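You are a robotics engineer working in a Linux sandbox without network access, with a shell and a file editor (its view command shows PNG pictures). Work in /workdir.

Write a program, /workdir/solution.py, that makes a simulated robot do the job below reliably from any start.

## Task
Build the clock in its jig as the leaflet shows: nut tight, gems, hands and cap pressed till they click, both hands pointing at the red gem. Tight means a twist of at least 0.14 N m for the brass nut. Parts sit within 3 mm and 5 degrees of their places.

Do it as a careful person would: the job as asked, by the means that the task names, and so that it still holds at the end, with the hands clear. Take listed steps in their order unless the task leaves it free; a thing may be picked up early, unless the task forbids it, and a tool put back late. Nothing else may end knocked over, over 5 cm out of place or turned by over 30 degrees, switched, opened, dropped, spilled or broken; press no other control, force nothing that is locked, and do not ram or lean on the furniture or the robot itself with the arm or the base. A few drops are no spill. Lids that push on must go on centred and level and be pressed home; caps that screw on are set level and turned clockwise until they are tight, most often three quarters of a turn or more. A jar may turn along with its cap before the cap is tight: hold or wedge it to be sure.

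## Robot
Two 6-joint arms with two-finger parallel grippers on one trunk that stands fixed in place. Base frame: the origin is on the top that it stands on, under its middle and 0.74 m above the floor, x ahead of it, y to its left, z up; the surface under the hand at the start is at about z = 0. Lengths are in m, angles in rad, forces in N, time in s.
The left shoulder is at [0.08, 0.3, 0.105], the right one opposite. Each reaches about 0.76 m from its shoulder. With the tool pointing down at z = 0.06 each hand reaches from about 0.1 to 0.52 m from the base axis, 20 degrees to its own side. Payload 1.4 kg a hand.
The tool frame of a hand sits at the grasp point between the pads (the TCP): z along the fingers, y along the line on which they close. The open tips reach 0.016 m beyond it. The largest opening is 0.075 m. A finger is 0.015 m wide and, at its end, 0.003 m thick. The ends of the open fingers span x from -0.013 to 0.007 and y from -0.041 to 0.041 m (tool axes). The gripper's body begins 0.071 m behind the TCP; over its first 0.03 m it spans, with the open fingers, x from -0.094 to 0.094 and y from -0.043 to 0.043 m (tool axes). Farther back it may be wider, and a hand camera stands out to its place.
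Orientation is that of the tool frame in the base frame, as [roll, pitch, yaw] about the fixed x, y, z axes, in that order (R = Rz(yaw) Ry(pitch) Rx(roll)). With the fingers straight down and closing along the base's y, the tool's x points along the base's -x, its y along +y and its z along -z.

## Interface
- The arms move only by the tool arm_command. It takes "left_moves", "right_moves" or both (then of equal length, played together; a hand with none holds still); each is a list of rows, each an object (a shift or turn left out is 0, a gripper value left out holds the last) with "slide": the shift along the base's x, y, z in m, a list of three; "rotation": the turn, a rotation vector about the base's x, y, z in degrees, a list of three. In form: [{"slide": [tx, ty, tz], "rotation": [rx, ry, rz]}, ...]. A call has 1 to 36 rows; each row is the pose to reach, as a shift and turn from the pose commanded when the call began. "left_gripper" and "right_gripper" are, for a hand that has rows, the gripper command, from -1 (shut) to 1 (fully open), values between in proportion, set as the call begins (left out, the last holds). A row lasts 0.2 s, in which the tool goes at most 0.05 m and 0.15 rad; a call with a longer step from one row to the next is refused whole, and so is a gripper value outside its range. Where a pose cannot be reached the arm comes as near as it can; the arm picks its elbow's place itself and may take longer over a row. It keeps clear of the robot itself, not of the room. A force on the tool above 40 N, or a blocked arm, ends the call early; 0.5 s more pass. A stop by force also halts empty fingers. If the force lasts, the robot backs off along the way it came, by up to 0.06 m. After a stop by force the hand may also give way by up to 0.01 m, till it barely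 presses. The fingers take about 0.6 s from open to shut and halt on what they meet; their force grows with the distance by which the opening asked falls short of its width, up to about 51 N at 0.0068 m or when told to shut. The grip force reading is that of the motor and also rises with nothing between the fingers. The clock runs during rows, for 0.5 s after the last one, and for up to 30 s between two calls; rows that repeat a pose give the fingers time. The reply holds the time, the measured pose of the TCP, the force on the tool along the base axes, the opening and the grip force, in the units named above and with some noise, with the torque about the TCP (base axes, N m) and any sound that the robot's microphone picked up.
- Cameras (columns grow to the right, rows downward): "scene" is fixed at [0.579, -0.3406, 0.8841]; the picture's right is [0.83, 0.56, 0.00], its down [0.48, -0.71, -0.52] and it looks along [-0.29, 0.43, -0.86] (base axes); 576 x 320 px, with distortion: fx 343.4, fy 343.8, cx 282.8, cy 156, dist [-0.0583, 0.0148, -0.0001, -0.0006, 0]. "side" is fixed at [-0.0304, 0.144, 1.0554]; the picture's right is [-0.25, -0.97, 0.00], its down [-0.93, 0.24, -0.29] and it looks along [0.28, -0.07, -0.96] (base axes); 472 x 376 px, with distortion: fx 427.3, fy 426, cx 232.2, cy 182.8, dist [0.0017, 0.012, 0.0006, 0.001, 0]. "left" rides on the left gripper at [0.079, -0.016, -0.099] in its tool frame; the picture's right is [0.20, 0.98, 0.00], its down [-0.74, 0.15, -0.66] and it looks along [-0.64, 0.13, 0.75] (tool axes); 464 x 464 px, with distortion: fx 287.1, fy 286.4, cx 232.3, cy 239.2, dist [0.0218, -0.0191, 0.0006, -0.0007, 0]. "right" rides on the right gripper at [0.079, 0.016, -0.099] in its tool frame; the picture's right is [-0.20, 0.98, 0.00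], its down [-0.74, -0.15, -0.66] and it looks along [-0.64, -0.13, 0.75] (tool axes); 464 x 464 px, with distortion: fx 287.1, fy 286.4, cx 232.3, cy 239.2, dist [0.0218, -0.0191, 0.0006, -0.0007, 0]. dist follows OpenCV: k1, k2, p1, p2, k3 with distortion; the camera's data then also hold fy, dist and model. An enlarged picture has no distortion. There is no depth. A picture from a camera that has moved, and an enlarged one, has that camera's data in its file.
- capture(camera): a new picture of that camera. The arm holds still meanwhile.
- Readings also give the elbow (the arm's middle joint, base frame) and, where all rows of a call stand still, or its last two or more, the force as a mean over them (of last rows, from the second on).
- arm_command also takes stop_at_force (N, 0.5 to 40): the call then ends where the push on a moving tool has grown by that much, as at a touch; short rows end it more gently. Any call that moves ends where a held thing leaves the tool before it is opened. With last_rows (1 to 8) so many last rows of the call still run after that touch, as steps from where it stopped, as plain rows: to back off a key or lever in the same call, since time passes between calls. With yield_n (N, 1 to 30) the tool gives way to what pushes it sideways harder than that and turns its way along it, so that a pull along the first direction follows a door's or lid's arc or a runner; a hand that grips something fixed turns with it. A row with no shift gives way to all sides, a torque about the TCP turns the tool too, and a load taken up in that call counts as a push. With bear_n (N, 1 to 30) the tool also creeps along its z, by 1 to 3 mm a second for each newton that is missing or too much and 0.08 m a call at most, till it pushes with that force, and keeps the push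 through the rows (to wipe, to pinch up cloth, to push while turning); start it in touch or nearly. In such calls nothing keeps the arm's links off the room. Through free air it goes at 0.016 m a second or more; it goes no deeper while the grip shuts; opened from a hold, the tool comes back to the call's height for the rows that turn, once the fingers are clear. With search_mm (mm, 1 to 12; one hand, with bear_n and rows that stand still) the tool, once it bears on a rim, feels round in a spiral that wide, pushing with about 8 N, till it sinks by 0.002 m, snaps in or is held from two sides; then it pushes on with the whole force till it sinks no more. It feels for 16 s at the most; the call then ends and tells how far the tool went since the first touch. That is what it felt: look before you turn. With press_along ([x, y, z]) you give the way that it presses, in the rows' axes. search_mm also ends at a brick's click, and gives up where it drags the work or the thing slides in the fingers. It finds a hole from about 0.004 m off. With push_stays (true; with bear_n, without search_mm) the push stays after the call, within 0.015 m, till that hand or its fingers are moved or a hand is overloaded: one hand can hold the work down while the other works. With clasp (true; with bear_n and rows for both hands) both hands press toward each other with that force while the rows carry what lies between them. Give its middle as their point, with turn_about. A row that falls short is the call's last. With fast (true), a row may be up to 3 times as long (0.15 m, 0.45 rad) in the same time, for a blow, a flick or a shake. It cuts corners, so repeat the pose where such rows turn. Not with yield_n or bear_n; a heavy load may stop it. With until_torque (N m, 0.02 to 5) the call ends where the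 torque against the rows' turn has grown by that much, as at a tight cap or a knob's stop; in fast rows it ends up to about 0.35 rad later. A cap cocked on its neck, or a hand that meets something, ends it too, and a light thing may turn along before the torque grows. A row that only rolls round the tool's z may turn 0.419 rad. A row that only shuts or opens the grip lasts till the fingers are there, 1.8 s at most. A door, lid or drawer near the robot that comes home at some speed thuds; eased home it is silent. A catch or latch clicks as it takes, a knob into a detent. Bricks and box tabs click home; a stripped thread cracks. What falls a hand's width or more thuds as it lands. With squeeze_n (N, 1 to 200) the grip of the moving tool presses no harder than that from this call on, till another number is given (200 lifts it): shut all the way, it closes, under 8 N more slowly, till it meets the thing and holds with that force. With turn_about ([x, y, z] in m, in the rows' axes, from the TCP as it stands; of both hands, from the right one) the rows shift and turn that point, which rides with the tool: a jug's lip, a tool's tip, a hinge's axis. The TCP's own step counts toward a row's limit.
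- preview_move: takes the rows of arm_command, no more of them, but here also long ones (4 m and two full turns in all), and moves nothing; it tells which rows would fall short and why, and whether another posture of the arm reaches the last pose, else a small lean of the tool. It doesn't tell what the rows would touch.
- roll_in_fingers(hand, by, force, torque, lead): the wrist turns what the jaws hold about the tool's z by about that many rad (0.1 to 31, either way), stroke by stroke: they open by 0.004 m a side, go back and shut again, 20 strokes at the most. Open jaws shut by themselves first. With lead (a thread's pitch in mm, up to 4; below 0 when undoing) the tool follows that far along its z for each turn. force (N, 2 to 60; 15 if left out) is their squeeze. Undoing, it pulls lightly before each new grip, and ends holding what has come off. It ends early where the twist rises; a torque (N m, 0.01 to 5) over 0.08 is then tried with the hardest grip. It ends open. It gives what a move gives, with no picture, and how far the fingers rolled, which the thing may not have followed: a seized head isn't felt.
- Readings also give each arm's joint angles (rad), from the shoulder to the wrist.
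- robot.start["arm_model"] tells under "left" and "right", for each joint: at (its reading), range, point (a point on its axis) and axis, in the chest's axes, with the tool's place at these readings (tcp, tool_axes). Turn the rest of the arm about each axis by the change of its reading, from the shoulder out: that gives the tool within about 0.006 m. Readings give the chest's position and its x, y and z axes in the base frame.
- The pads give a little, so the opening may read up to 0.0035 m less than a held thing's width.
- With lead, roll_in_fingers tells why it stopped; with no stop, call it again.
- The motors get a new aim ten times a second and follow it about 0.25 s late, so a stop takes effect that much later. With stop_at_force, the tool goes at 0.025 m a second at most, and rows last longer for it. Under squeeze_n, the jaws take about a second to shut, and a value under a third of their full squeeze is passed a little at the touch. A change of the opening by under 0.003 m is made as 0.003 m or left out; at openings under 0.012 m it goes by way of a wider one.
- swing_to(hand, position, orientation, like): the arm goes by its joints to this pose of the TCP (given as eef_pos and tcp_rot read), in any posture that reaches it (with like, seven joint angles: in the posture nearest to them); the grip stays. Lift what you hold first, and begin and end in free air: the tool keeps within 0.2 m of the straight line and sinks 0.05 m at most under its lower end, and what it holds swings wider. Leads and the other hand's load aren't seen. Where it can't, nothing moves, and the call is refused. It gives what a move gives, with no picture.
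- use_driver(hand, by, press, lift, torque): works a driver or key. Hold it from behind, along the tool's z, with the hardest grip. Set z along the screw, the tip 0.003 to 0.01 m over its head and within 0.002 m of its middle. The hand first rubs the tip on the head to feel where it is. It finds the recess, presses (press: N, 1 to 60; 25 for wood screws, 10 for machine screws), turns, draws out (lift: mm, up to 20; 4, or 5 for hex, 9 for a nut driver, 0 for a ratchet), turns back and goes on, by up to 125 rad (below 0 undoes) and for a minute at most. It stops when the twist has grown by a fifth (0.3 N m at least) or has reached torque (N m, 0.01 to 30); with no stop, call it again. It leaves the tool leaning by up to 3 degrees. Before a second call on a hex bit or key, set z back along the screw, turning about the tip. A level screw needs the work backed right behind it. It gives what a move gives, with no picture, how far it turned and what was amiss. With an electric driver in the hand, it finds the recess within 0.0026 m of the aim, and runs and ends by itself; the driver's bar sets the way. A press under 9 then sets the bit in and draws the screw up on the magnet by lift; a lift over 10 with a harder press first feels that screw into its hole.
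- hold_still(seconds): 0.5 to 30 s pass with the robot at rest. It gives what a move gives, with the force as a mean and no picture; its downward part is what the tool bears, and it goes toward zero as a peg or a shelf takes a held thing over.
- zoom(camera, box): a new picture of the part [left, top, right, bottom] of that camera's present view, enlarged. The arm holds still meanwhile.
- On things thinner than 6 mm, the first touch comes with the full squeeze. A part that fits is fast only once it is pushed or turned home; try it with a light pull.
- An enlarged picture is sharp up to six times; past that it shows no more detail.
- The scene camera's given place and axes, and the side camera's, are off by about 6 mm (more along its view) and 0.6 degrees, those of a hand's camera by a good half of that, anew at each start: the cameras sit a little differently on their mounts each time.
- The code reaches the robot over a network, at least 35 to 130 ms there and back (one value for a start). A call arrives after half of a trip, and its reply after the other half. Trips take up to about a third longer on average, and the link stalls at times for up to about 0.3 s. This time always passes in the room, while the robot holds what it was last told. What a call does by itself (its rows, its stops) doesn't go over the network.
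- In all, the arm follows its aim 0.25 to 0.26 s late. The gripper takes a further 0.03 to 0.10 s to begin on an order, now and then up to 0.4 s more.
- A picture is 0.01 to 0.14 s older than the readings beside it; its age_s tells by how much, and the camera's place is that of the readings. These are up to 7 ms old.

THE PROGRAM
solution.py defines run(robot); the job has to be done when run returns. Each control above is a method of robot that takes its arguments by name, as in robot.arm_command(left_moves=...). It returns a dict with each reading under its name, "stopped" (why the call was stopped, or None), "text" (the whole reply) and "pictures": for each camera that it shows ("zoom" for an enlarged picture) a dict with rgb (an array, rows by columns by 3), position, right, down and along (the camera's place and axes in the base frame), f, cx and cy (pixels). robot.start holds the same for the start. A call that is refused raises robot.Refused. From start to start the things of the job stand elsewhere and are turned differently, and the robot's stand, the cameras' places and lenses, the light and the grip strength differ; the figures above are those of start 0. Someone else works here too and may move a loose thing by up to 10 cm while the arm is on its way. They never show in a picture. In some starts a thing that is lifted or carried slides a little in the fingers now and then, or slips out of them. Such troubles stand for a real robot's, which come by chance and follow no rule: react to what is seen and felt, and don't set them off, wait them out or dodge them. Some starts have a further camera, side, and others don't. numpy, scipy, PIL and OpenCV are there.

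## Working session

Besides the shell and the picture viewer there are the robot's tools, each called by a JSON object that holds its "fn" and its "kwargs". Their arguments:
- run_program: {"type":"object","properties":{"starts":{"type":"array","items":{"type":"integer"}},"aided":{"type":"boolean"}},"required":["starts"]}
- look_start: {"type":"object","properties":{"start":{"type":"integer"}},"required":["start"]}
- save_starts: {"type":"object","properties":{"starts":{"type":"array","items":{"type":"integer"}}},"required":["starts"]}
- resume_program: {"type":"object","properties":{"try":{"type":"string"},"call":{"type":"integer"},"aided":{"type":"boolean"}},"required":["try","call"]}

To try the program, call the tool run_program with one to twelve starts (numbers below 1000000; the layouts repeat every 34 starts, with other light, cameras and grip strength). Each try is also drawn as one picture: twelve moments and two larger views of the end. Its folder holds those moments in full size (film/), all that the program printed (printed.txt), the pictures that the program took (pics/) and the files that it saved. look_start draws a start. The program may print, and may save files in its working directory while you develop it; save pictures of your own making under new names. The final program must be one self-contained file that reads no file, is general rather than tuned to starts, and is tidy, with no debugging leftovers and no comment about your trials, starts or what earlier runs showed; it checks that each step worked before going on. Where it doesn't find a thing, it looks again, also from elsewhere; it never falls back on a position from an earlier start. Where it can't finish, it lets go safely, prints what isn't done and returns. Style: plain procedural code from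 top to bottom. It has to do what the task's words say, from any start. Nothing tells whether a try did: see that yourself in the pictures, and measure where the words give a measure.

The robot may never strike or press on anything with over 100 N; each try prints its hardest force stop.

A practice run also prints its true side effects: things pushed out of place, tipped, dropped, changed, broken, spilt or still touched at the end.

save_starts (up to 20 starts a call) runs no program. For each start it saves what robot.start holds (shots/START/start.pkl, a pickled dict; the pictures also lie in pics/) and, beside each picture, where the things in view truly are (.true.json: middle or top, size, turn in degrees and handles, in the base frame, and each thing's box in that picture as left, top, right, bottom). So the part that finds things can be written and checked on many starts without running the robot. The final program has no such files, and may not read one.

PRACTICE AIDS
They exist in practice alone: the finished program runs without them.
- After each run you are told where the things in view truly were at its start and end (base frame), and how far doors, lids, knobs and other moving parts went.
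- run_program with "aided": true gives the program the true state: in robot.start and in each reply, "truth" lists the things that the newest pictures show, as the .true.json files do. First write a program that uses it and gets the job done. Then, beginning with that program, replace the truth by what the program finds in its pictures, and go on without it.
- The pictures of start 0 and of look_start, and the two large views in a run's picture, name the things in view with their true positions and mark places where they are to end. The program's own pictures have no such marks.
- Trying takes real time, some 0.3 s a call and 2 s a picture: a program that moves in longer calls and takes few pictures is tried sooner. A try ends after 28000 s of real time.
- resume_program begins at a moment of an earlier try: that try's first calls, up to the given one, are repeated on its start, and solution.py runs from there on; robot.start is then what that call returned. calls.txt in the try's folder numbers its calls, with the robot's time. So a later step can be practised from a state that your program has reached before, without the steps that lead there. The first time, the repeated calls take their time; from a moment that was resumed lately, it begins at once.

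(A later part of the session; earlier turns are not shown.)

```bash
cd /workdir && cat src/60_plan* src/70_handle*
```

```text
# ---------------------------------------------------------------- choosing grasps

# Width between the pads, and how high over the part's underside the finger tips end, in mm; the squeeze in N.
GRIPS = {"movement": (8, 19, 200), "rubber washer": (24, -2.5, 7), "steel washer": (22, -2.5, 20), "nut": (22, 1, 200),
         "hour hand": (14, 2.4, 200), "minute hand": (14, 2.4, 200), "cap": (13, 2.2, 200), **dict.fromkeys(GEMS, (16, 2.3, 200))}
HOVER = 0.022
BLADE_IN_SIGHT = {"left": 5, "right": -5}  # degrees from straight ahead at which the camera sees a blade between the fingers


def width_of(kind):
    return GRIPS[kind][0] * MM


def open_gap(kind, spare=9):
    return width_of(kind) + (spare + 5 * (kind == "movement")) * MM


def grasp(kind, azimuth, lean, higher):
    """A pose of the tool in the part's frame."""
    R = hand_turn(azimuth, lean)
    across, depth = 0.0, 3.5 * MM
    if abs(lean) < 38 * DEG:
        across = np.clip(8 * np.sin(lean), -3, 3) * MM
        depth = (waist(kind)[2] - GRIPS[kind][1] * MM - (6.25 * MM - abs(across)) * abs(np.sin(lean))) / np.cos(lean)
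    return pose(R, waist(kind) - R @ [0.25 * MM + across, 0, 0.016 - depth + higher])


def strain(hand, T, rise, margin, care=7):
    """How awkward it is to hold T and to rise from it; infinite where the joints have less than margin left.

    care: how much it counts that the arm gets unsteady when it is stretched.
    """
    (q, low), (_, high) = joints_for(hand, T), joints_for(hand, shifted(T, rise * UP))
    room = min(low, high)
    stretched, cramped = np.linalg.norm((T[:3, 3] - ARM_BASE[hand])[:2]) - 0.44, 0.2 - np.linalg.norm(from_foot(T))
    return np.inf if room < margin else 2 * max(0.3 - room, 0) + 0.06 * abs(q[5]) + 0.15 * abs(q[4]) + care * max(stretched, 0) + 12 * max(cramped, 0)


def ways_to_pick(thing, room, rough):
    """Yields the grasps that can be reached, the easiest first. Rough ones take a tilted part as if it stood upright."""
    kind, T = thing.kind, thing.T
    if kind not in POINTED:
        T = pose(turn(UP * np.arctan2(T[1, 2], T[0, 2])) @ turn([0, tilt_of(T), 0]), T[:3, 3])
    frame = by_waist(kind, np.eye(3), centre(thing) - 3 * MM * UP) if rough else T
    ways = []
    for azimuth in (-15, -5, 5, 15, 165, 180, 195) if "hand" in kind else range(0, 360, 15):
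        for lean in range(-180, 180, 5):
            R = frame[:3, :3] @ hand_turn(azimuth * DEG, lean * DEG)
            if R[2, 2] < -np.cos(41 * DEG) and abs(R[2, 1]) < 0.2:
                G = frame @ grasp(kind, azimuth * DEG, lean * DEG, 0)
                for hand in HANDS:
                    cost = strain(hand, G, HOVER, 0.06) + abs(lean) * DEG + 0.3 * tilt_of(-R) + 3 * abs(R[2, 1])
                    if "hand" in kind:
                        cost += abs(lean) * DEG + 1.5 * abs(np.sin((azimuth + BLADE_IN_SIGHT[hand]) * DEG))
                    if np.linalg.norm((tool(hand) - G)[:3, 3]) < 0.05:
                        cost += 0.4 * np.linalg.norm(difference(tool(hand), G)[:3]) - 0.4
                    cost += 0.5 * sum(pick.hand == hand and np.linalg.norm(difference(pick.T, G) * [1, 1, 1, 20, 20, 20]) < 0.5 for pick in thing.tried)
                    ways += [(cost + 0.4 * higher + 0.04 * (15 - spare), hand, azimuth, lean, higher, spare)
                             for higher in (0, 1, 2, 3)[:3 + ("washer" in kind)] for spare in (15, 9, 6) if cost < np.inf]
    for cost, hand, azimuth, lean, higher, spare in sorted(ways):
        G, gap = frame @ grasp(kind, azimuth * DEG, lean * DEG, higher * MM), open_gap(kind, spare + 2 * rough)
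        if fits(room, G, gap):
            yield Record(cost=cost, hand=hand, T=G, gap=gap, inside=inverse(G) @ T, lean=lean * DEG, rough=rough, higher=higher,
                         key=(hand, lean, azimuth * (rough or kind in POINTED)))


def way_to_set(hand, kind, inside, step, room, margin):
    """The easiest pose of the tool that puts the held part in one of the step's free seats, or None."""
    ways = []
    for seat in step.seats:
        for spin in [0] if kind in POINTED else range(0, 360, 10):
            spun = seat @ level((0, 0, 0), spin * DEG)
            T = step.host.T @ spun @ inverse(inside)
            ways.append(Record(cost=strain(hand, T, step.entry + 0.012, margin, 10 if kind in GEMS else 20), seat=seat, spun=spun, T=T))
    for way in sorted(ways, key=lambda way: way.cost):
        if way.cost < np.inf and fits(room, shifted(way.T, (step.drop + 4 * MM) * UP), open_gap(kind)):
            return way
    return None


def free_spots(thing):
    """Free places that both arms reach, each with a cost. Gems and the cap go between the holes of the tray if they can."""
    def ranked(spots, margin):
        spots = spots[height_at(height_map(all_but(thing), margin), spots) < spots[:, 2] + MM]
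        left, right = (np.linalg.norm(spots - ARM_BASE[hand], axis=1) for hand in HANDS)
        crowded = height_at(height_map(all_but(thing), 0.024), spots) > spots[:, 2] + MM
        chosen = []
        for spot in spots[np.argsort(np.maximum(left, right - 0.04) + np.maximum(0.18 - spots[:, 0], 0) + 0.04 * crowded)]:
            if len(chosen) < 6 and all(np.linalg.norm(spot - rest) > 0.035 for rest in chosen):
                chosen.append(spot)
        return [(0.05 * ((rank - thing.laid) % len(chosen)), spot) for rank, spot in enumerate(chosen)]

    on_table = ranked([0.29, 0.0, 0] + grid([0.15, 0.3, 0], 0.01), 0.04)
    if thing.kind not in TUMBLING or not all_of("tray"):
        return on_table
    on_tray = ranked(placed(the("tray").T, [(x * MM, y * MM, TRAY_TOP) for x in (-20, 20) for y in (-40, 0, 40)]), 0.012)
    return on_tray + [(cost + 6, spot) for cost, spot in on_table[:2]]


def way_to_lay(hand, kind, inside, spots, room, margin):
    """A pose of the tool that lays the held part down in a way in which it rests, as upright as can be and handy for the left arm."""
    ways = []
    for lean in np.arange(-45, 46, 1.5) * DEG:
        leaned = hand_turn(0, lean) @ inside[:3, :3]
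        tilt = tilt_of(leaned)
        unrest = np.abs(tilt - np.array(SMALL["red gem" if kind in GEMS else kind]) * DEG).min()
        for cost, spot in spots if unrest < (4 if kind in GEMS else 30) * DEG else ():
            for heading in bearing_of(hand, spot) + np.arange(-105, 106, 15) * DEG:
                R = turn(UP * heading) @ leaned
                ahead = yaw_of(R) if kind in POINTED else np.arctan2(-R[1, 2], -R[0, 2])
                unhandy = abs(wrap(ahead - bearing_of("left", spot))) * (0.6 if kind in POINTED else 0.3 * np.sin(tilt))
                ways.append((cost + 2 * tilt + 4 * unrest + 0.3 * abs(lean) + unhandy, spot, R))
    best = None
    for cost, spot, R in sorted(ways, key=lambda way: way[0]):
        if best and cost > best.cost:
            break
        T = by_waist(kind, R, spot * [1, 1, 0] + UP * waist_height(kind, R, spot[2], spot)) @ inverse(inside)
        cost += strain(hand, T, HOVER, margin)
        if cost < (best.cost if best else np.inf) and height_at(room.fine, placed(T @ inside, corners_of(kind))).max() < spot[2] + MM:
            if fits(room, shifted(T, (3 if "washer" in kind else 1) * MM * UP), open_gap(kind)):
                best = Record(cost=cost, T=T)
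    return best


def plan(thing, step, rough=False):
    """A grasp that takes the part straight to a seat, else one that lays it down handier, else None."""
    room = room_around(all_but(thing))
    picks, best, endings, asked = [], None, {}, {}

    def allowed(pick):
        way = (pick.hand, *pick.T[:3, :3].round(2).flat)
        if way not in asked:
            asked[way] = is_allowed(pick.hand, pick.T)
        return asked[way]

    for pick in ways_to_pick(thing, room, rough):
        if best and pick.cost > best.total:
            break
        picks.append(pick)
        if abs(pick.lean) < 33 * DEG and thing.kind != "gem" and not rough:
            if pick.key not in endings:
                endings[pick.key] = way_to_set(pick.hand, thing.kind, pick.inside, step, room, 0.08)
            pick.total, pick.direct = pick.cost + (endings[pick.key].cost if endings[pick.key] else np.inf), True
            if pick.total < (best.total if best else np.inf) and allowed(pick):
                best = pick
    if best and best.total < 1.6:
        return best
    spots, tried = free_spots(thing), set()
    for pick in picks:
        if pick.key not in tried and len(tried) < 8 and allowed(pick):
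            tried.add(pick.key)
            laying = way_to_lay(pick.hand, thing.kind, pick.inside, spots, room, 0.06)
            total = 1.0 + rough + 2 * ("washer" in thing.kind) + 0.5 * (pick.cost + laying.cost) if laying else np.inf
            if total < (best.total if best else np.inf):
                best = Record(**{**vars(pick), "total": total, "direct": False})
    return plan(thing, step, True) if best is None and thing.kind in TUMBLING and not rough else best


# ---------------------------------------------------------------- picking up and laying down

STILL = [np.zeros(6)]
holding = {hand: None for hand in HANDS}


def gap_of(hand):
    return reading[hand + "_finger_gap"]


def set_gap(hand, gap, squeeze=200):
    return command(hand, STILL * 3, gap=gap, squeeze_n=squeeze)


def press(hand, force, search=None, rows=10):
    """Bears down, with a search after feeling round for a way in."""
    options = {"search_mm": search} if search else {}
    command(hand, STILL * (4 if search else rows), bear_n=force, press_along=[0, 0, -1], **options)


def span_of(kind):
    """The middle of the part in its own frame, and how far it reaches from there."""
    corners = corners_of(kind)
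    middle = (corners.min(0) + corners.max(0)) / 2
    return middle, np.linalg.norm(corners - middle, axis=1).max()


def inspect(hand, thing):
    """Takes a close look at a resting part. Returns whether it is there."""
    (middle, span), floors = span_of(thing.kind), floor_map()
    for reach in (0.013, 0.026):
        view = close_up(hand, placed(thing.T, middle), span + reach + 0.003)
        for kind in dict.fromkeys([thing.kind, *GEMS] if thing.kind in GEMS else [thing.kind]):
            found = locate(view, kind, ways_to_rest(view, kind, centre(thing), floors, thing.T), reach, floors)
            if found and found.kind == "gem":
                found.kind = thing.kind
            if found and found.kind not in (kind, thing.kind):
                found = locate(view, found.kind, ways_to_rest(view, found.kind, centre(found), floors), 0.004, floors)
            twins = [twin for twin in all_but(thing) if found and twin.kind in GEMS and np.linalg.norm(centre(twin) - centre(found)) < 0.011]
            if found and found.quality > 0.4 and not any(twin.fixed for twin in twins):
                log("inspect", hand, found.kind, found.T, "q", found.quality, "s", found.score, "moved", (centre(found) - centre(thing)) / MM, "sunk", found.sunk / MM)
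                trim[hand] += found.sunk
                thing.T, thing.kind = shifted(found.T, found.sunk * UP), found.kind
                for twin in twins:
                    forget(twin)
                return True
        log("inspect failed", thing.kind, found and (found.quality, found.score))
    return False


def look_for(thing, within):
    """Looks round the place where a part has gone from."""
    forget(thing)
    search([thing.kind, "gem"] if thing.kind in GEMS else [thing.kind], centre(thing), within=within)


def look_afresh(thing):
    """Forgets a part and its loose neighbours, and notes them anew from nearby."""
    for rest in loose(*SMALL):
        if np.linalg.norm(centre(rest) - centre(thing)) < 0.05:
            forget(rest)
    look_for(thing, 0.08)


def look_for_fallen(thing):
    fallen.update([thing.kind, "gem"] if thing.kind in GEMS else [thing.kind])
    look_for(thing, 0.15)


def reach_for(hand, T):
    miss = difference(T, tool(hand))
    if np.linalg.norm(miss[3:]) > 0.015 or np.linalg.norm(miss[:3]) > 12 * DEG:
        park(partner(hand))
        travel(hand, T, holding[hand])
    settle(hand, T, 4 * MM, 4 * MM)


def shut_on(hand, kind, doubt):
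    """Shuts gently, so that a part that is met badly doesn't shoot off, and then with the part's squeeze. Returns whether it is gripped."""
    hardest = GRIPS[kind][2]
    for squeeze in sorted({7, hardest}):
        set_gap(hand, 0.0, squeeze)
        log("gap", kind, squeeze, gap_of(hand) / MM)
        if not (-3.8 if squeeze == hardest else -2.4) * MM - doubt / 3 < gap_of(hand) - width_of(kind) < 1.5 * MM + doubt:
            return False
    return True


def pick_up(thing, pick, step):
    """Grips and lifts the part. Returns how it is held, or None where it isn't as it was thought to be."""
    kind = thing.kind
    for _ in range(4):
        hand = pick.hand
        log("plan", kind, thing.T, hand, pick.T, "lean", pick.lean / DEG, "direct", pick.direct, "rough", pick.rough, pick.total, "gap", pick.gap / MM)
        if opening[hand] != pick.gap:
            set_gap(hand, pick.gap)
        reach_for(hand, shifted(pick.T, HOVER * UP))
        if not inspect(hand, thing):
            false_sightings.append(centre(thing))
            look_for(thing, 0.12)
            return None
        if kind in TUMBLING and centre(thing)[2] < TRAY_TOP:
            find_small([take(hand)])
            log("things", len(things))
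        pick = plan(thing, step)
        if thing.kind != kind or pick is None:
            return None
        miss = difference(shifted(pick.T, HOVER * UP), tool(hand))
        if pick.hand == hand and np.linalg.norm(miss[3:]) < 9 * MM and np.linalg.norm(miss[:3]) < 12 * DEG:
            break
    else:
        return None
    if opening[hand] != pick.gap:
        set_gap(hand, pick.gap)
    settle(hand, shifted(pick.T, 0.012 * UP), 2 * MM, 5 * MM)
    arrived = settle(hand, pick.T, 1.6 * MM, 0.9 * MM)
    if arrived and pick.higher == 3:
        press(hand, 2)
    inside = inverse(tool(hand)) @ thing.T
    log("arrived", arrived, dm(difference(pick.T, tool(hand))))
    if not (arrived and shut_on(hand, kind, 2.5 * MM * pick.rough)):
        set_gap(hand, pick.gap)
        rise(hand, HOVER)
        return None
    squared = turn_onto(inside[:3, 2], inside[:3, 2] * [1, pick.rough, 1]) @ inside[:3, :3]
    holding[hand] = Record(hand=hand, thing=thing, direct=pick.direct, inside=by_waist(kind, squared, placed(inside, waist(kind)) * [1, 0, 1]))
    rise(hand, HOVER)
    shown = gem_colour(check_grip(holding[hand]), thing.T) if kind in GEMS else kind
    if shown not in (kind, "gem"):
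        log("COLOUR", kind, shown)
        thing.kind, holding[hand].direct = shown, False
    return holding[hand]


def still_held(held):
    return gap_of(held.hand) > width_of(held.thing.kind) - 4.5 * MM


def check_grip(held):
    """Looks how the part sits in the fingers now, and returns that view."""
    hand, kind = held.hand, held.thing.kind
    if not still_held(held):
        raise Trouble(f"the {kind} slipped out of the fingers")
    middle, span = span_of(kind)
    view = close_up(hand, placed(tool(hand) @ held.inside, middle), span + 0.008)
    expected = view.tool @ by_waist(kind, held.inside[:3, :3], placed(held.inside, waist(kind)) * [1, 0, 1])
    slack = [1 * DEG, 3 * DEG, 5 * DEG if kind in POINTED else 1 * DEG, 1.5 * MM, 0.15 * MM, 2 * MM]
    found = fit_small(view, kind, expected, slack, 1.2 * MM, view.tool[:3, :3])
    if found.quality < 0.5 or np.linalg.norm(centre(found) - placed(expected, waist(kind))) > 1.5 * MM:
        starts = [by_waist(kind, turn(view.tool[:3, 1] * tip * DEG) @ expected[:3, :3], placed(expected, waist(kind)) + view.tool[:3, :3] @ [x * MM, 0, z * MM])
                  for tip, x, z in ((0, -2.5, 0), (0, 2.5, 0), (0, 0, 2.5), (0, 0, -2.5), (-10, 0, 0), (10, 0, 0), (-22, 0, 0), (22, 0, 0))]
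        starts += [T for _, T in overlay(view, kind, [expected] + starts[4:], 6 * MM)[:2]]
        others = [fit_small(view, kind, T, slack, 1.5 * MM, view.tool[:3, :3], expected) for T in starts]
        found = max([found] + others, key=lambda found: found.quality + 0.2 * found.score - 12 * np.linalg.norm(centre(found) - placed(expected, waist(kind))))
    log("in hand", kind, "q", found.quality, "s", found.score, dm(difference(inverse(view.tool) @ found.T, held.inside)), placed(inverse(view.tool) @ found.T, waist(kind)) / MM)
    if found.quality > 0.35:
        held.inside = inverse(view.tool) @ found.T
    held.thing.T = view.tool @ held.inside
    return view


def let_go(held, height=HOVER):
    held.thing.T = tool(held.hand) @ held.inside
    holding[held.hand] = None
    set_gap(held.hand, open_gap(held.thing.kind))
    rise(held.hand, height)


def lay_down(held):
    """Sets the part down on a free spot, gently."""
    hand, thing = held.hand, held.thing
    room = room_around(all_but(thing))
    way = way_to_lay(hand, thing.kind, held.inside, free_spots(thing), room, 0.02)
    if way is None:
        raise Trouble(f"there is no room to lay the {thing.kind} down")
    log("lay", way.T, way.T @ held.inside)
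    thing.laid += 1
    reach_for(hand, shifted(way.T, HOVER * UP))
    check_grip(held)
    settle(hand, shifted(way.T, 6 * MM * UP), 2.5 * MM, 2 * MM)
    press(hand, 2)
    log("laid", dm(difference(tool(hand), way.T)), tool(hand) @ held.inside, reading[hand + "_contact_force"])
    let_go(held)
    if not inspect(hand, thing):
        look_for(thing, 0.12)


def find_another(kinds):
    """Searches the table. Where that shows nothing, the part may have been taken for something else, so it starts afresh."""
    near = the("base").T[:3, 3] + [-0.12, -0.05, 0]
    if search(kinds, near, surveyed if "movement" in kinds else ()):
        return
    false_sightings.clear()
    fallen.update(kinds)
    things[:] = [thing for thing in things if thing.fixed or thing.kind not in SMALL]
    if not search(kinds, near, spacing=0.26):
        raise Trouble(f"no {kinds[0]} was found")


def fetch(kind, step):
    """Finds a part of this kind and takes it so that it can go straight to a seat, laying it over if need be."""
    kinds = [kind, "gem"] if kind in GEMS else [kind]
    for _ in range(10):
        if not loose(*kinds):
            find_another(kinds)
        plans = [(pick, thing) for thing in loose(*kinds) if (pick := plan(thing, step))]
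        if not plans:
            look_afresh(loose(*kinds)[0])
            raise Trouble(f"the {kind} lies where it cannot be gripped")
        pick, thing = min(plans, key=lambda entry: entry[0].total + 5 * (entry[1].kind != kind))
        try:
            held = pick_up(thing, pick, step)
        finally:
            thing.tried.append(pick)
        if held and held.direct:
            return held
        if held:
            lay_down(held)
    raise Trouble(f"the {kind} could not be gripped")


def recover(keep):
    """After a mishap: lifts the hands, lays down what they hold unless it is to be kept, and looks for what fell."""
    for hand in HANDS:
        held = holding[hand]
        if held and not still_held(held):
            holding[hand], held.thing.T = None, tool(hand) @ held.inside
            set_gap(hand, open_gap(held.thing.kind))
        if tool(hand)[2, 3] < 0.11:
            rise(hand, 0.03)
        if held and not holding[hand]:
            look_for_fallen(held.thing)
        elif held and not keep:
            lay_down(held)
```

```bash
cd /workdir && cat src/72_install* src/80_nut* src/90_job*
```

```text
# ---------------------------------------------------------------- setting parts in

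PUSH, SEARCH, TRIES, OVER_PIN = 28, 6, 5, 0.083
# Ever wider ways over a seat on which a part is rubbed to find its hole, in mm ahead and to the left.
STROKES = ([], [(3.5, 0), (-3.5, 0)], [(3.5, 2), (-3.5, 2), (-3.5, -2), (3.5, -2)])
# The gap between the finger tips for pressing on a part, and the height of its top, in mm.
TOPS = {"rubber washer": (13, 4), "steel washer": (13, 2), "hour hand": (6, 8), "minute hand": (6, 8), "cap": (0, 12), **dict.fromkeys(GEMS, (0, 13.2))}

flaws = []


def move_jig(change):
    for thing in things:
        if thing.fixed:
            thing.T = change @ thing.T


def check_host(hand, host, least=0.2):
    """Takes the place of the base or the dial anew, as this hand's camera sees it from where it is."""
    view, shape = take(hand), SHAPES[host.kind]
    slack = [0.7 * DEG, 0.7 * DEG, 2 * DEG, 4 * MM, 4 * MM, 2.5 * MM]
    found = fit([view], shape, host.T, slack, 4 * MM)
    if found.quality < 0.5 or np.linalg.norm((found.T - host.T)[:3, 3]) > 3 * MM:
        starts = match(view, shape, [shifted(host.T, z * MM * UP) for z in (-4, 0, 4)], grid([0.014, 0.014, 0], 2 * MM), 2 * MM)
        found = max([found] + [fit([view], shape, T, slack, 2.5 * MM, expected=host.T) for _, T in starts[:2]], key=lambda found: found.quality)
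    log("host", host.kind, "q", found.quality, dm(difference(found.T, host.T)))
    if found.quality < least:
        raise Trouble(f"the {hand} camera does not show the {host.kind}")
    if host.fixed:
        move_jig(found.T @ inverse(host.T))
    host.T = found.T


def seat_of(step, height=0.0):
    return step.host.T @ step.spun @ pose(None, UP * height)


def offset_from_seat(held, step):
    return placed(inverse(seat_of(step)), (tool(held.hand) @ held.inside)[:3, 3])


def line_up(held, step):
    """Brings the part right over its seat, looking at both before each move."""
    for _ in range(4):
        check_host(held.hand, step.host)
        check_grip(held)
        if held.thing.kind not in POINTED:
            step.spun = step.spun @ level((0, 0, 0), yaw_of(inverse(seat_of(step)) @ held.thing.T))
        off, askew = offset_from_seat(held, step), np.linalg.norm(difference(held.thing.T, seat_of(step))[:3])
        log("off", off / MM, askew / DEG)
        lined_up = np.hypot(*off[:2]) < 3.5 * MM and askew < 3 * DEG
        settle(held.hand, seat_of(step, step.entry + (3 if lined_up else 8) * MM) @ inverse(held.inside), (0.9 if lined_up else 1.8) * MM, 2 * MM)
        log("settled", offset_from_seat(held, step) / MM)
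        if lined_up:
            return
    raise Trouble(f"the {held.thing.kind} could not be lined up")


def sink_to(held, step, height, force):
    """Lets the part down till it bears, feeling for the way if it does so too high."""
    for search in (None, None, SEARCH, None):
        press(held.hand, force, search)
        log("sunk to", offset_from_seat(held, step) / MM, reading[held.hand + "_contact_force"])
        if not still_held(held):
            break
        if offset_from_seat(held, step)[2] < height + 3.5 * MM:
            return
    raise Trouble(f"the {held.thing.kind} does not go down to its seat")


def clicked():
    return any("snap" in sound or "click" in sound for sound in sounds)


def lower_movement(held, step):
    sink_to(held, step, 0.0, 6)


def thread_on(held, step, height):
    """Lowers a ring over the shaft to this height, and looks that it hasn't caught on the way."""
    follow(held.hand, [seat_of(step, height) @ inverse(held.inside)], 0.004)
    check_grip(held)
    log("ring at", offset_from_seat(held, step) / MM, tilt_of(held.thing.T) / DEG)
    if np.hypot(*offset_from_seat(held, step)[:2]) > 4.5 * MM or tilt_of(held.thing.T) > 15 * DEG:
        raise Trouble(f"the {held.thing.kind} does not go over the shaft")


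def lower_washer(held, step):
    """From the top of the thread the washer slides down by itself."""
    thread_on(held, step, step.drop)


def lower_nut(held, step):
    thread_on(held, step, 0.014)
    sink_to(held, step, step.drop, 3)


def rub(held, step, stroke):
    """Slides the part along the stroke and to the middle of its seat, under a light push."""
    ahead = unit(-tool(held.hand)[:3, 0] * [1, 1, 0])
    off = (tool(held.hand) @ held.inside - seat_of(step))[:3, 3] * [1, 1, 0]
    if np.linalg.norm(off) > 7 * MM or not still_held(held):
        raise Trouble(f"the {held.thing.kind} has skidded off its seat")
    way = [np.eye(4)]
    for x, y in stroke + [(0, 0)] * 3:
        way += between(way[-1], pose(None, (x * ahead + y * np.cross(UP, ahead)) * MM - off), 1.2 * MM, 1)
    command(held.hand, [difference(T, way[0]) for T in way[1:]], bear_n=5, press_along=[0, 0, -1])
    log("rubbed to", offset_from_seat(held, step) / MM, reading[held.hand + "_contact_force"])


def press_in(held, step):
    """Presses the part till it clicks, rubbing it over its seat while it doesn't. One that is in without a click is left there."""
    hand, entered = held.hand, max(step.entry - 3.5 * MM, 7.5 * MM)
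    press(hand, 5)
    log("touched at", offset_from_seat(held, step) / MM, reading[hand + "_contact_force"])
    for stroke in STROKES:
        if stroke or np.hypot(*offset_from_seat(held, step)[:2]) > 0.9 * MM:
            rub(held, step, stroke)
        if not clicked() and offset_from_seat(held, step)[2] < entered:
            press(hand, PUSH)
            log("pressed to", offset_from_seat(held, step) / MM, reading[hand + "_contact_force"])
            press(hand, 1, rows=5)
            log("relaxed to", offset_from_seat(held, step) / MM, reading[hand + "_contact_force"])
        if clicked():
            return
    check_host(hand, step.host)
    check_grip(held)
    log("no click at", offset_from_seat(held, step) / MM)
    on_pin = step.entry > 0.01 and offset_from_seat(held, step)[2] < entered
    if np.linalg.norm(offset_from_seat(held, step) / ([3 * MM, 3 * MM, 1] if on_pin else [1.7 * MM, 1.7 * MM, 5 * MM])) > 1:
        rise(hand, 5 * MM)
        if not clicked():
            raise Trouble(f"the {held.thing.kind} does not find its way in")
        press(hand, 1)


def press_on_top(held, step, force):
    """Pushes the part down with the finger tips, which straddle the shaft where that stands out."""
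    hand, (gap, top) = held.hand, TOPS[held.thing.kind]
    R = tool(hand)[:3, :3]
    lowest = [np.clip(-60 * R[2, 0], -5, 5) * MM, 0, 0.016]
    set_gap(hand, gap * MM)
    for height, allowed in ((0.018, 2 * MM), (0.008, 0.8 * MM)):
        settle(hand, pose(R, seat_of(step, top * MM + height)[:3, 3] - R @ lowest), allowed, 2 * MM)
    press(hand, force)
    log("pressed on top", placed(inverse(seat_of(step)), placed(tool(hand), lowest)) / MM, reading[hand + "_contact_force"])
    press(hand, 1, rows=5)
    rise(hand, 0.03)
    set_gap(hand, open_gap(held.thing.kind))


def lie_on_seat(held, step):
    """Looks how the part lies, in the frame of its seat. None where it isn't about on the seat."""
    hand, kind = held.hand, held.thing.kind
    check_host(hand, step.host)
    view = close_up(hand, seat_of(step)[:3, 3], span_of(kind)[1] + 0.02)
    starts = [seat_of(step, height) for height in (0, 4 * MM)]
    if "hand" in kind:
        turned = [seat_of(step, height * MM) @ level((0, 0, 0), yaw * DEG) for height in (0, 4, 8) for yaw in range(0, 360, 8)]
        starts += [T for _, T in trace(view, kind, turned, 1.6 * MM)[:4]]
    found = max((fit_small(view, kind, T, [5 * DEG] * 3 + [2 * MM, 2 * MM, 3 * MM], 2 * MM) for T in starts), key=lambda found: found.quality)
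    lies = inverse(seat_of(step)) @ found.T
    log("lies", kind, lies, found.quality, found.score)
    return lies if found.quality > 0.45 and np.hypot(*lies[:2, 3]) < 4 * MM else None


def lies_home(held, step):
    lies = lie_on_seat(held, step)
    return lies is not None and abs(lies[2, 3]) < 5.5 * MM and tilt_of(lies) < 9 * DEG


def movement_is_in(held, step):
    """Looks from where the hand is, and in doubt from higher up on either side."""
    return lies_home(held, step) or any(look_from_above(held.hand, seat_of(step)[:3, 3], aside * DEG) and lies_home(held, step) for aside in (40, -40))


def washer_is_down(held, step):
    if lies_home(held, step):
        return True
    press_on_top(held, step, 3)
    return lies_home(held, step)


def nut_is_on(held, step):
    """Feels for the nut on the thread."""
    hand = held.hand
    settle(hand, seat_of(step, step.drop) @ inverse(held.inside), 2 * MM, 2 * MM)
    set_gap(hand, 0.0, 10)
    there = still_held(held)
    set_gap(hand, open_gap("nut"))
    rise(hand, 0.035)
    return there


def has_clicked(held, step):
    for _ in range(2):
        if not clicked() and lies_home(held, step):
            press_on_top(held, step, PUSH)
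    log("placed", lies_home(held, step))
    return clicked()


def turn_on_shaft(held, step, lies):
    """Pinches the hub of a clock hand above its blade and turns it toward its place."""
    hand, R = held.hand, held.inside[:3, :3].T
    grip = pose(R, [0, 0, max(lies[2, 3], 0) + 4.2 * MM] - R @ [0, 0, 0.016])
    first, last = (seat_of(step) @ level((0, 0, 0), np.clip(share * yaw_of(lies), -0.5, 0.5)) @ grip for share in (0.5, -0.5))
    set_gap(hand, open_gap(held.thing.kind))
    settle(hand, shifted(first, 0.012 * UP), 1.5 * MM, 3 * MM)
    settle(hand, first, 1 * MM, 0.9 * MM)
    set_gap(hand, 0.0, 15)
    follow(hand, [last])
    set_gap(hand, open_gap(held.thing.kind))
    rise(hand, 0.03)


def points_at_twelve(held, step):
    """Turns a clock hand that has not clicked yet to the red gem and presses it. After the click it no longer turns."""
    for tries in range(5):
        set_gap(held.hand, 0.05)
        lies = lie_on_seat(held, step)
        if clicked() and lies is not None and abs(yaw_of(lies)) > 5 * DEG:
            flaws.append(f"aiming the {held.thing.kind} at the red gem")
        if clicked() or lies is None:
            break
        if abs(yaw_of(lies)) > (2.5 + 0.5 * tries) * DEG:
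            turn_on_shaft(held, step, lies)
        else:
            press_on_top(held, step, PUSH)
    return clicked()


def set_in(held, step):
    """Takes the part to its seat, lets go and checks it. One that slips out over the seat may have dropped into it."""
    hand, thing = held.hand, held.thing
    way = way_to_set(hand, thing.kind, held.inside, step, room_around(all_but(thing)), 0.01)
    if way is None:
        raise Trouble(f"the {thing.kind} cannot reach its seat as it is held")
    step.spun = way.spun
    sounds.clear()
    reach_for(hand, shifted(way.T, (step.entry + 0.010) * UP))
    try:
        line_up(held, step)
        step.lower(held, step)
    except Trouble as trouble:
        log("TROUBLE in set_in", trouble, still_held(held))
        if still_held(held) and not clicked():
            raise
    let_go(held, max(OVER_PIN - placed(tool(hand), 0.016 * UP)[2], 0.0))
    thing.T = step.host.T @ way.seat
    if not step.is_home(held, step):
        look_for_fallen(thing)
        raise Trouble(f"the {thing.kind} is not home")
    thing.T, thing.fixed = step.host.T @ way.seat, True


def install(kind, step):
    """Sets a part of this kind in a free seat of the step, and tries again where that fails."""
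    for attempt in range(TRIES):
        try:
            if attempt:
                recover(keep=attempt % 2 == 1)
            return set_in(holding["left"] or holding["right"] or fetch(kind, step), step)
        except Trouble as trouble:
            print(f"{kind}: {trouble}")
            log("TROUBLE", kind, trouble)
    raise Trouble(f"the {kind} could not be set in")


# ---------------------------------------------------------------- the nut

NUT_GAP, SNUG, TIGHT = 0.036, 0.1, 0.22


def over_nut(angle, height=0.0):
    axis = placed(the("dial").T, [0, 0, 0.0245 + height])
    return pose(hand_turn(bearing_of("left", axis) + angle * DEG), axis)


def nut_stroke(snug):
    """Turns the nut on by one stroke of the wrist. Returns the degrees turned, and whether the twist stopped it."""
    def present_angle():
        return wrap(yaw_of(inverse(over_nut(0)) @ tool("left"))) / -DEG

    first, last, pace = (80, -40, 5) if snug else (105, -105, 7)
    follow("left", [over_nut(a) for a in np.linspace(present_angle(), first, 2 + int(abs(first - present_angle()) / 20))], fast=True)
    settle("left", over_nut(first), 1.5 * MM, 2 * MM)
    set_gap("left", 0.0, 200 if snug else 20)
    if not -4 * MM < gap_of("left") - width_of("nut") < 2 * MM:
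        raise Trouble("the nut is not between the fingers")
    reply = follow("left", [over_nut(a) for a in np.arange(first - pace, last - 1, -pace)], until_torque=TIGHT if snug else SNUG)
    turned = first - present_angle()
    log("nut turned", turned, reply["stopped"], reading["left_contact_force"], reading["left_wrist_torque"])
    set_gap("left", NUT_GAP)
    return turned, "torque" in str(reply["stopped"])


def tighten_nut():
    """Runs the nut down stroke by stroke, and once it is snug turns it on with the hardest grip till it is tight."""
    total, snug, in_place = 0.0, False, False
    set_gap("left", NUT_GAP)
    for _ in range(22):
        try:
            if not in_place:
                reach_for("left", over_nut(0, 0.035))
                check_host("left", the("dial"))
                settle("left", over_nut(0, 0.022), 1.5 * MM, 4 * MM)
                follow("left", [over_nut(0)], 0.008)
            turned, stopped = nut_stroke(snug)
        except Trouble as trouble:
            print(f"nut: {trouble}")
            log("TROUBLE", "nut", trouble)
            set_gap("left", NUT_GAP)
            rise("left", 0.035)
            in_place = False
            continue
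        total, in_place = total + turned, True
        if snug and stopped and total > 4 * 360:
            rise("left", 0.04)
            return
        snug = stopped
    raise Trouble("the nut does not get tight")


# ---------------------------------------------------------------- the job

GEM_HOURS = {"red gem": (12,), "blue gem": (3, 6, 9), "green gem": (1, 4, 7, 10), "pink gem": (2, 5, 8, 11)}
JOB = ["movement", "rubber washer", "dial", "steel washer", "nut",
       *[kind for kind, hours in GEM_HOURS.items() for _ in hours], "hour hand", "minute hand", "cap"]
# On what a part goes, how it is lowered and checked, and in mm: how high its seat is on that, how far over the seat it enters, and is let go.
SEATS = {
    "movement": ("base", lower_movement, movement_is_in, 20, 20, 0),
    "rubber washer": ("base", lower_washer, washer_is_down, 36, 39, 21),
    "steel washer": ("dial", lower_washer, washer_is_down, 4, 31, 13),
    "nut": ("dial", lower_nut, nut_is_on, 6, 29, 6),
    **dict.fromkeys(GEM_HOURS, ("dial", press_in, has_clicked, 4, 4, 0)),
    "hour hand": ("dial", press_in, points_at_twelve, 14, 20.5, 0),
    "minute hand": ("dial", press_in, points_at_twelve, 22, 12.5, 0),
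    "cap": ("dial", press_in, has_clicked, 30, 4.5, 0),
}


def step_for(kind):
    host, lower, is_home, height, entry, drop = SEATS[kind]
    places = [turn(-UP * hour * np.pi / 6) @ [GEM_RING, 0, 0] for hour in GEM_HOURS[kind]] if kind in GEM_HOURS else [np.zeros(3)]
    seats = [level(place + height * MM * UP) for place in places]
    taken = [thing.T[:3, 3] for thing in all_of(kind) if thing.fixed]
    seats = [seat for seat in seats if all(np.linalg.norm((the(host).T @ seat)[:3, 3] - place) > 0.01 for place in taken)]
    return Record(host=the(host), seats=seats, entry=entry * MM, drop=drop * MM, lower=lower, is_home=is_home)


def do(item):
    if item == "dial":
        fit_dial()
    else:
        install(item, step_for(item))
    if item == "nut":
        checkpoint("nut on")
        tighten_nut()


def clear_hands():
    """Lays down what is still held and takes both hands away from the clock."""
    for hand in sorted(HANDS, key=lambda hand: (holding[hand] is None, hand == "left")):
        try:
            if tool(hand)[2, 3] < 0.1:
                rise(hand, 0.04)
            if holding[hand] and still_held(holding[hand]):
                lay_down(holding[hand])
            park(hand)
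        except Trouble as trouble:
            print(f"{hand} hand: {trouble}")


def run(given):
    global robot
    robot = given
    take_readings(robot.start)
    left_to_do = list(JOB)
    try:
        survey()
        checkpoint("survey")
        while left_to_do:
            do(left_to_do[0])
            checkpoint(left_to_do[0])
            left_to_do.pop(0)
    except Trouble as trouble:
        print(f"Stopped, because {trouble}.")
        log("STOPPED", trouble)
    clear_hands()
    print("Not done: " + ", ".join(flaws + left_to_do) if flaws + left_to_do else "The clock is built.")
```

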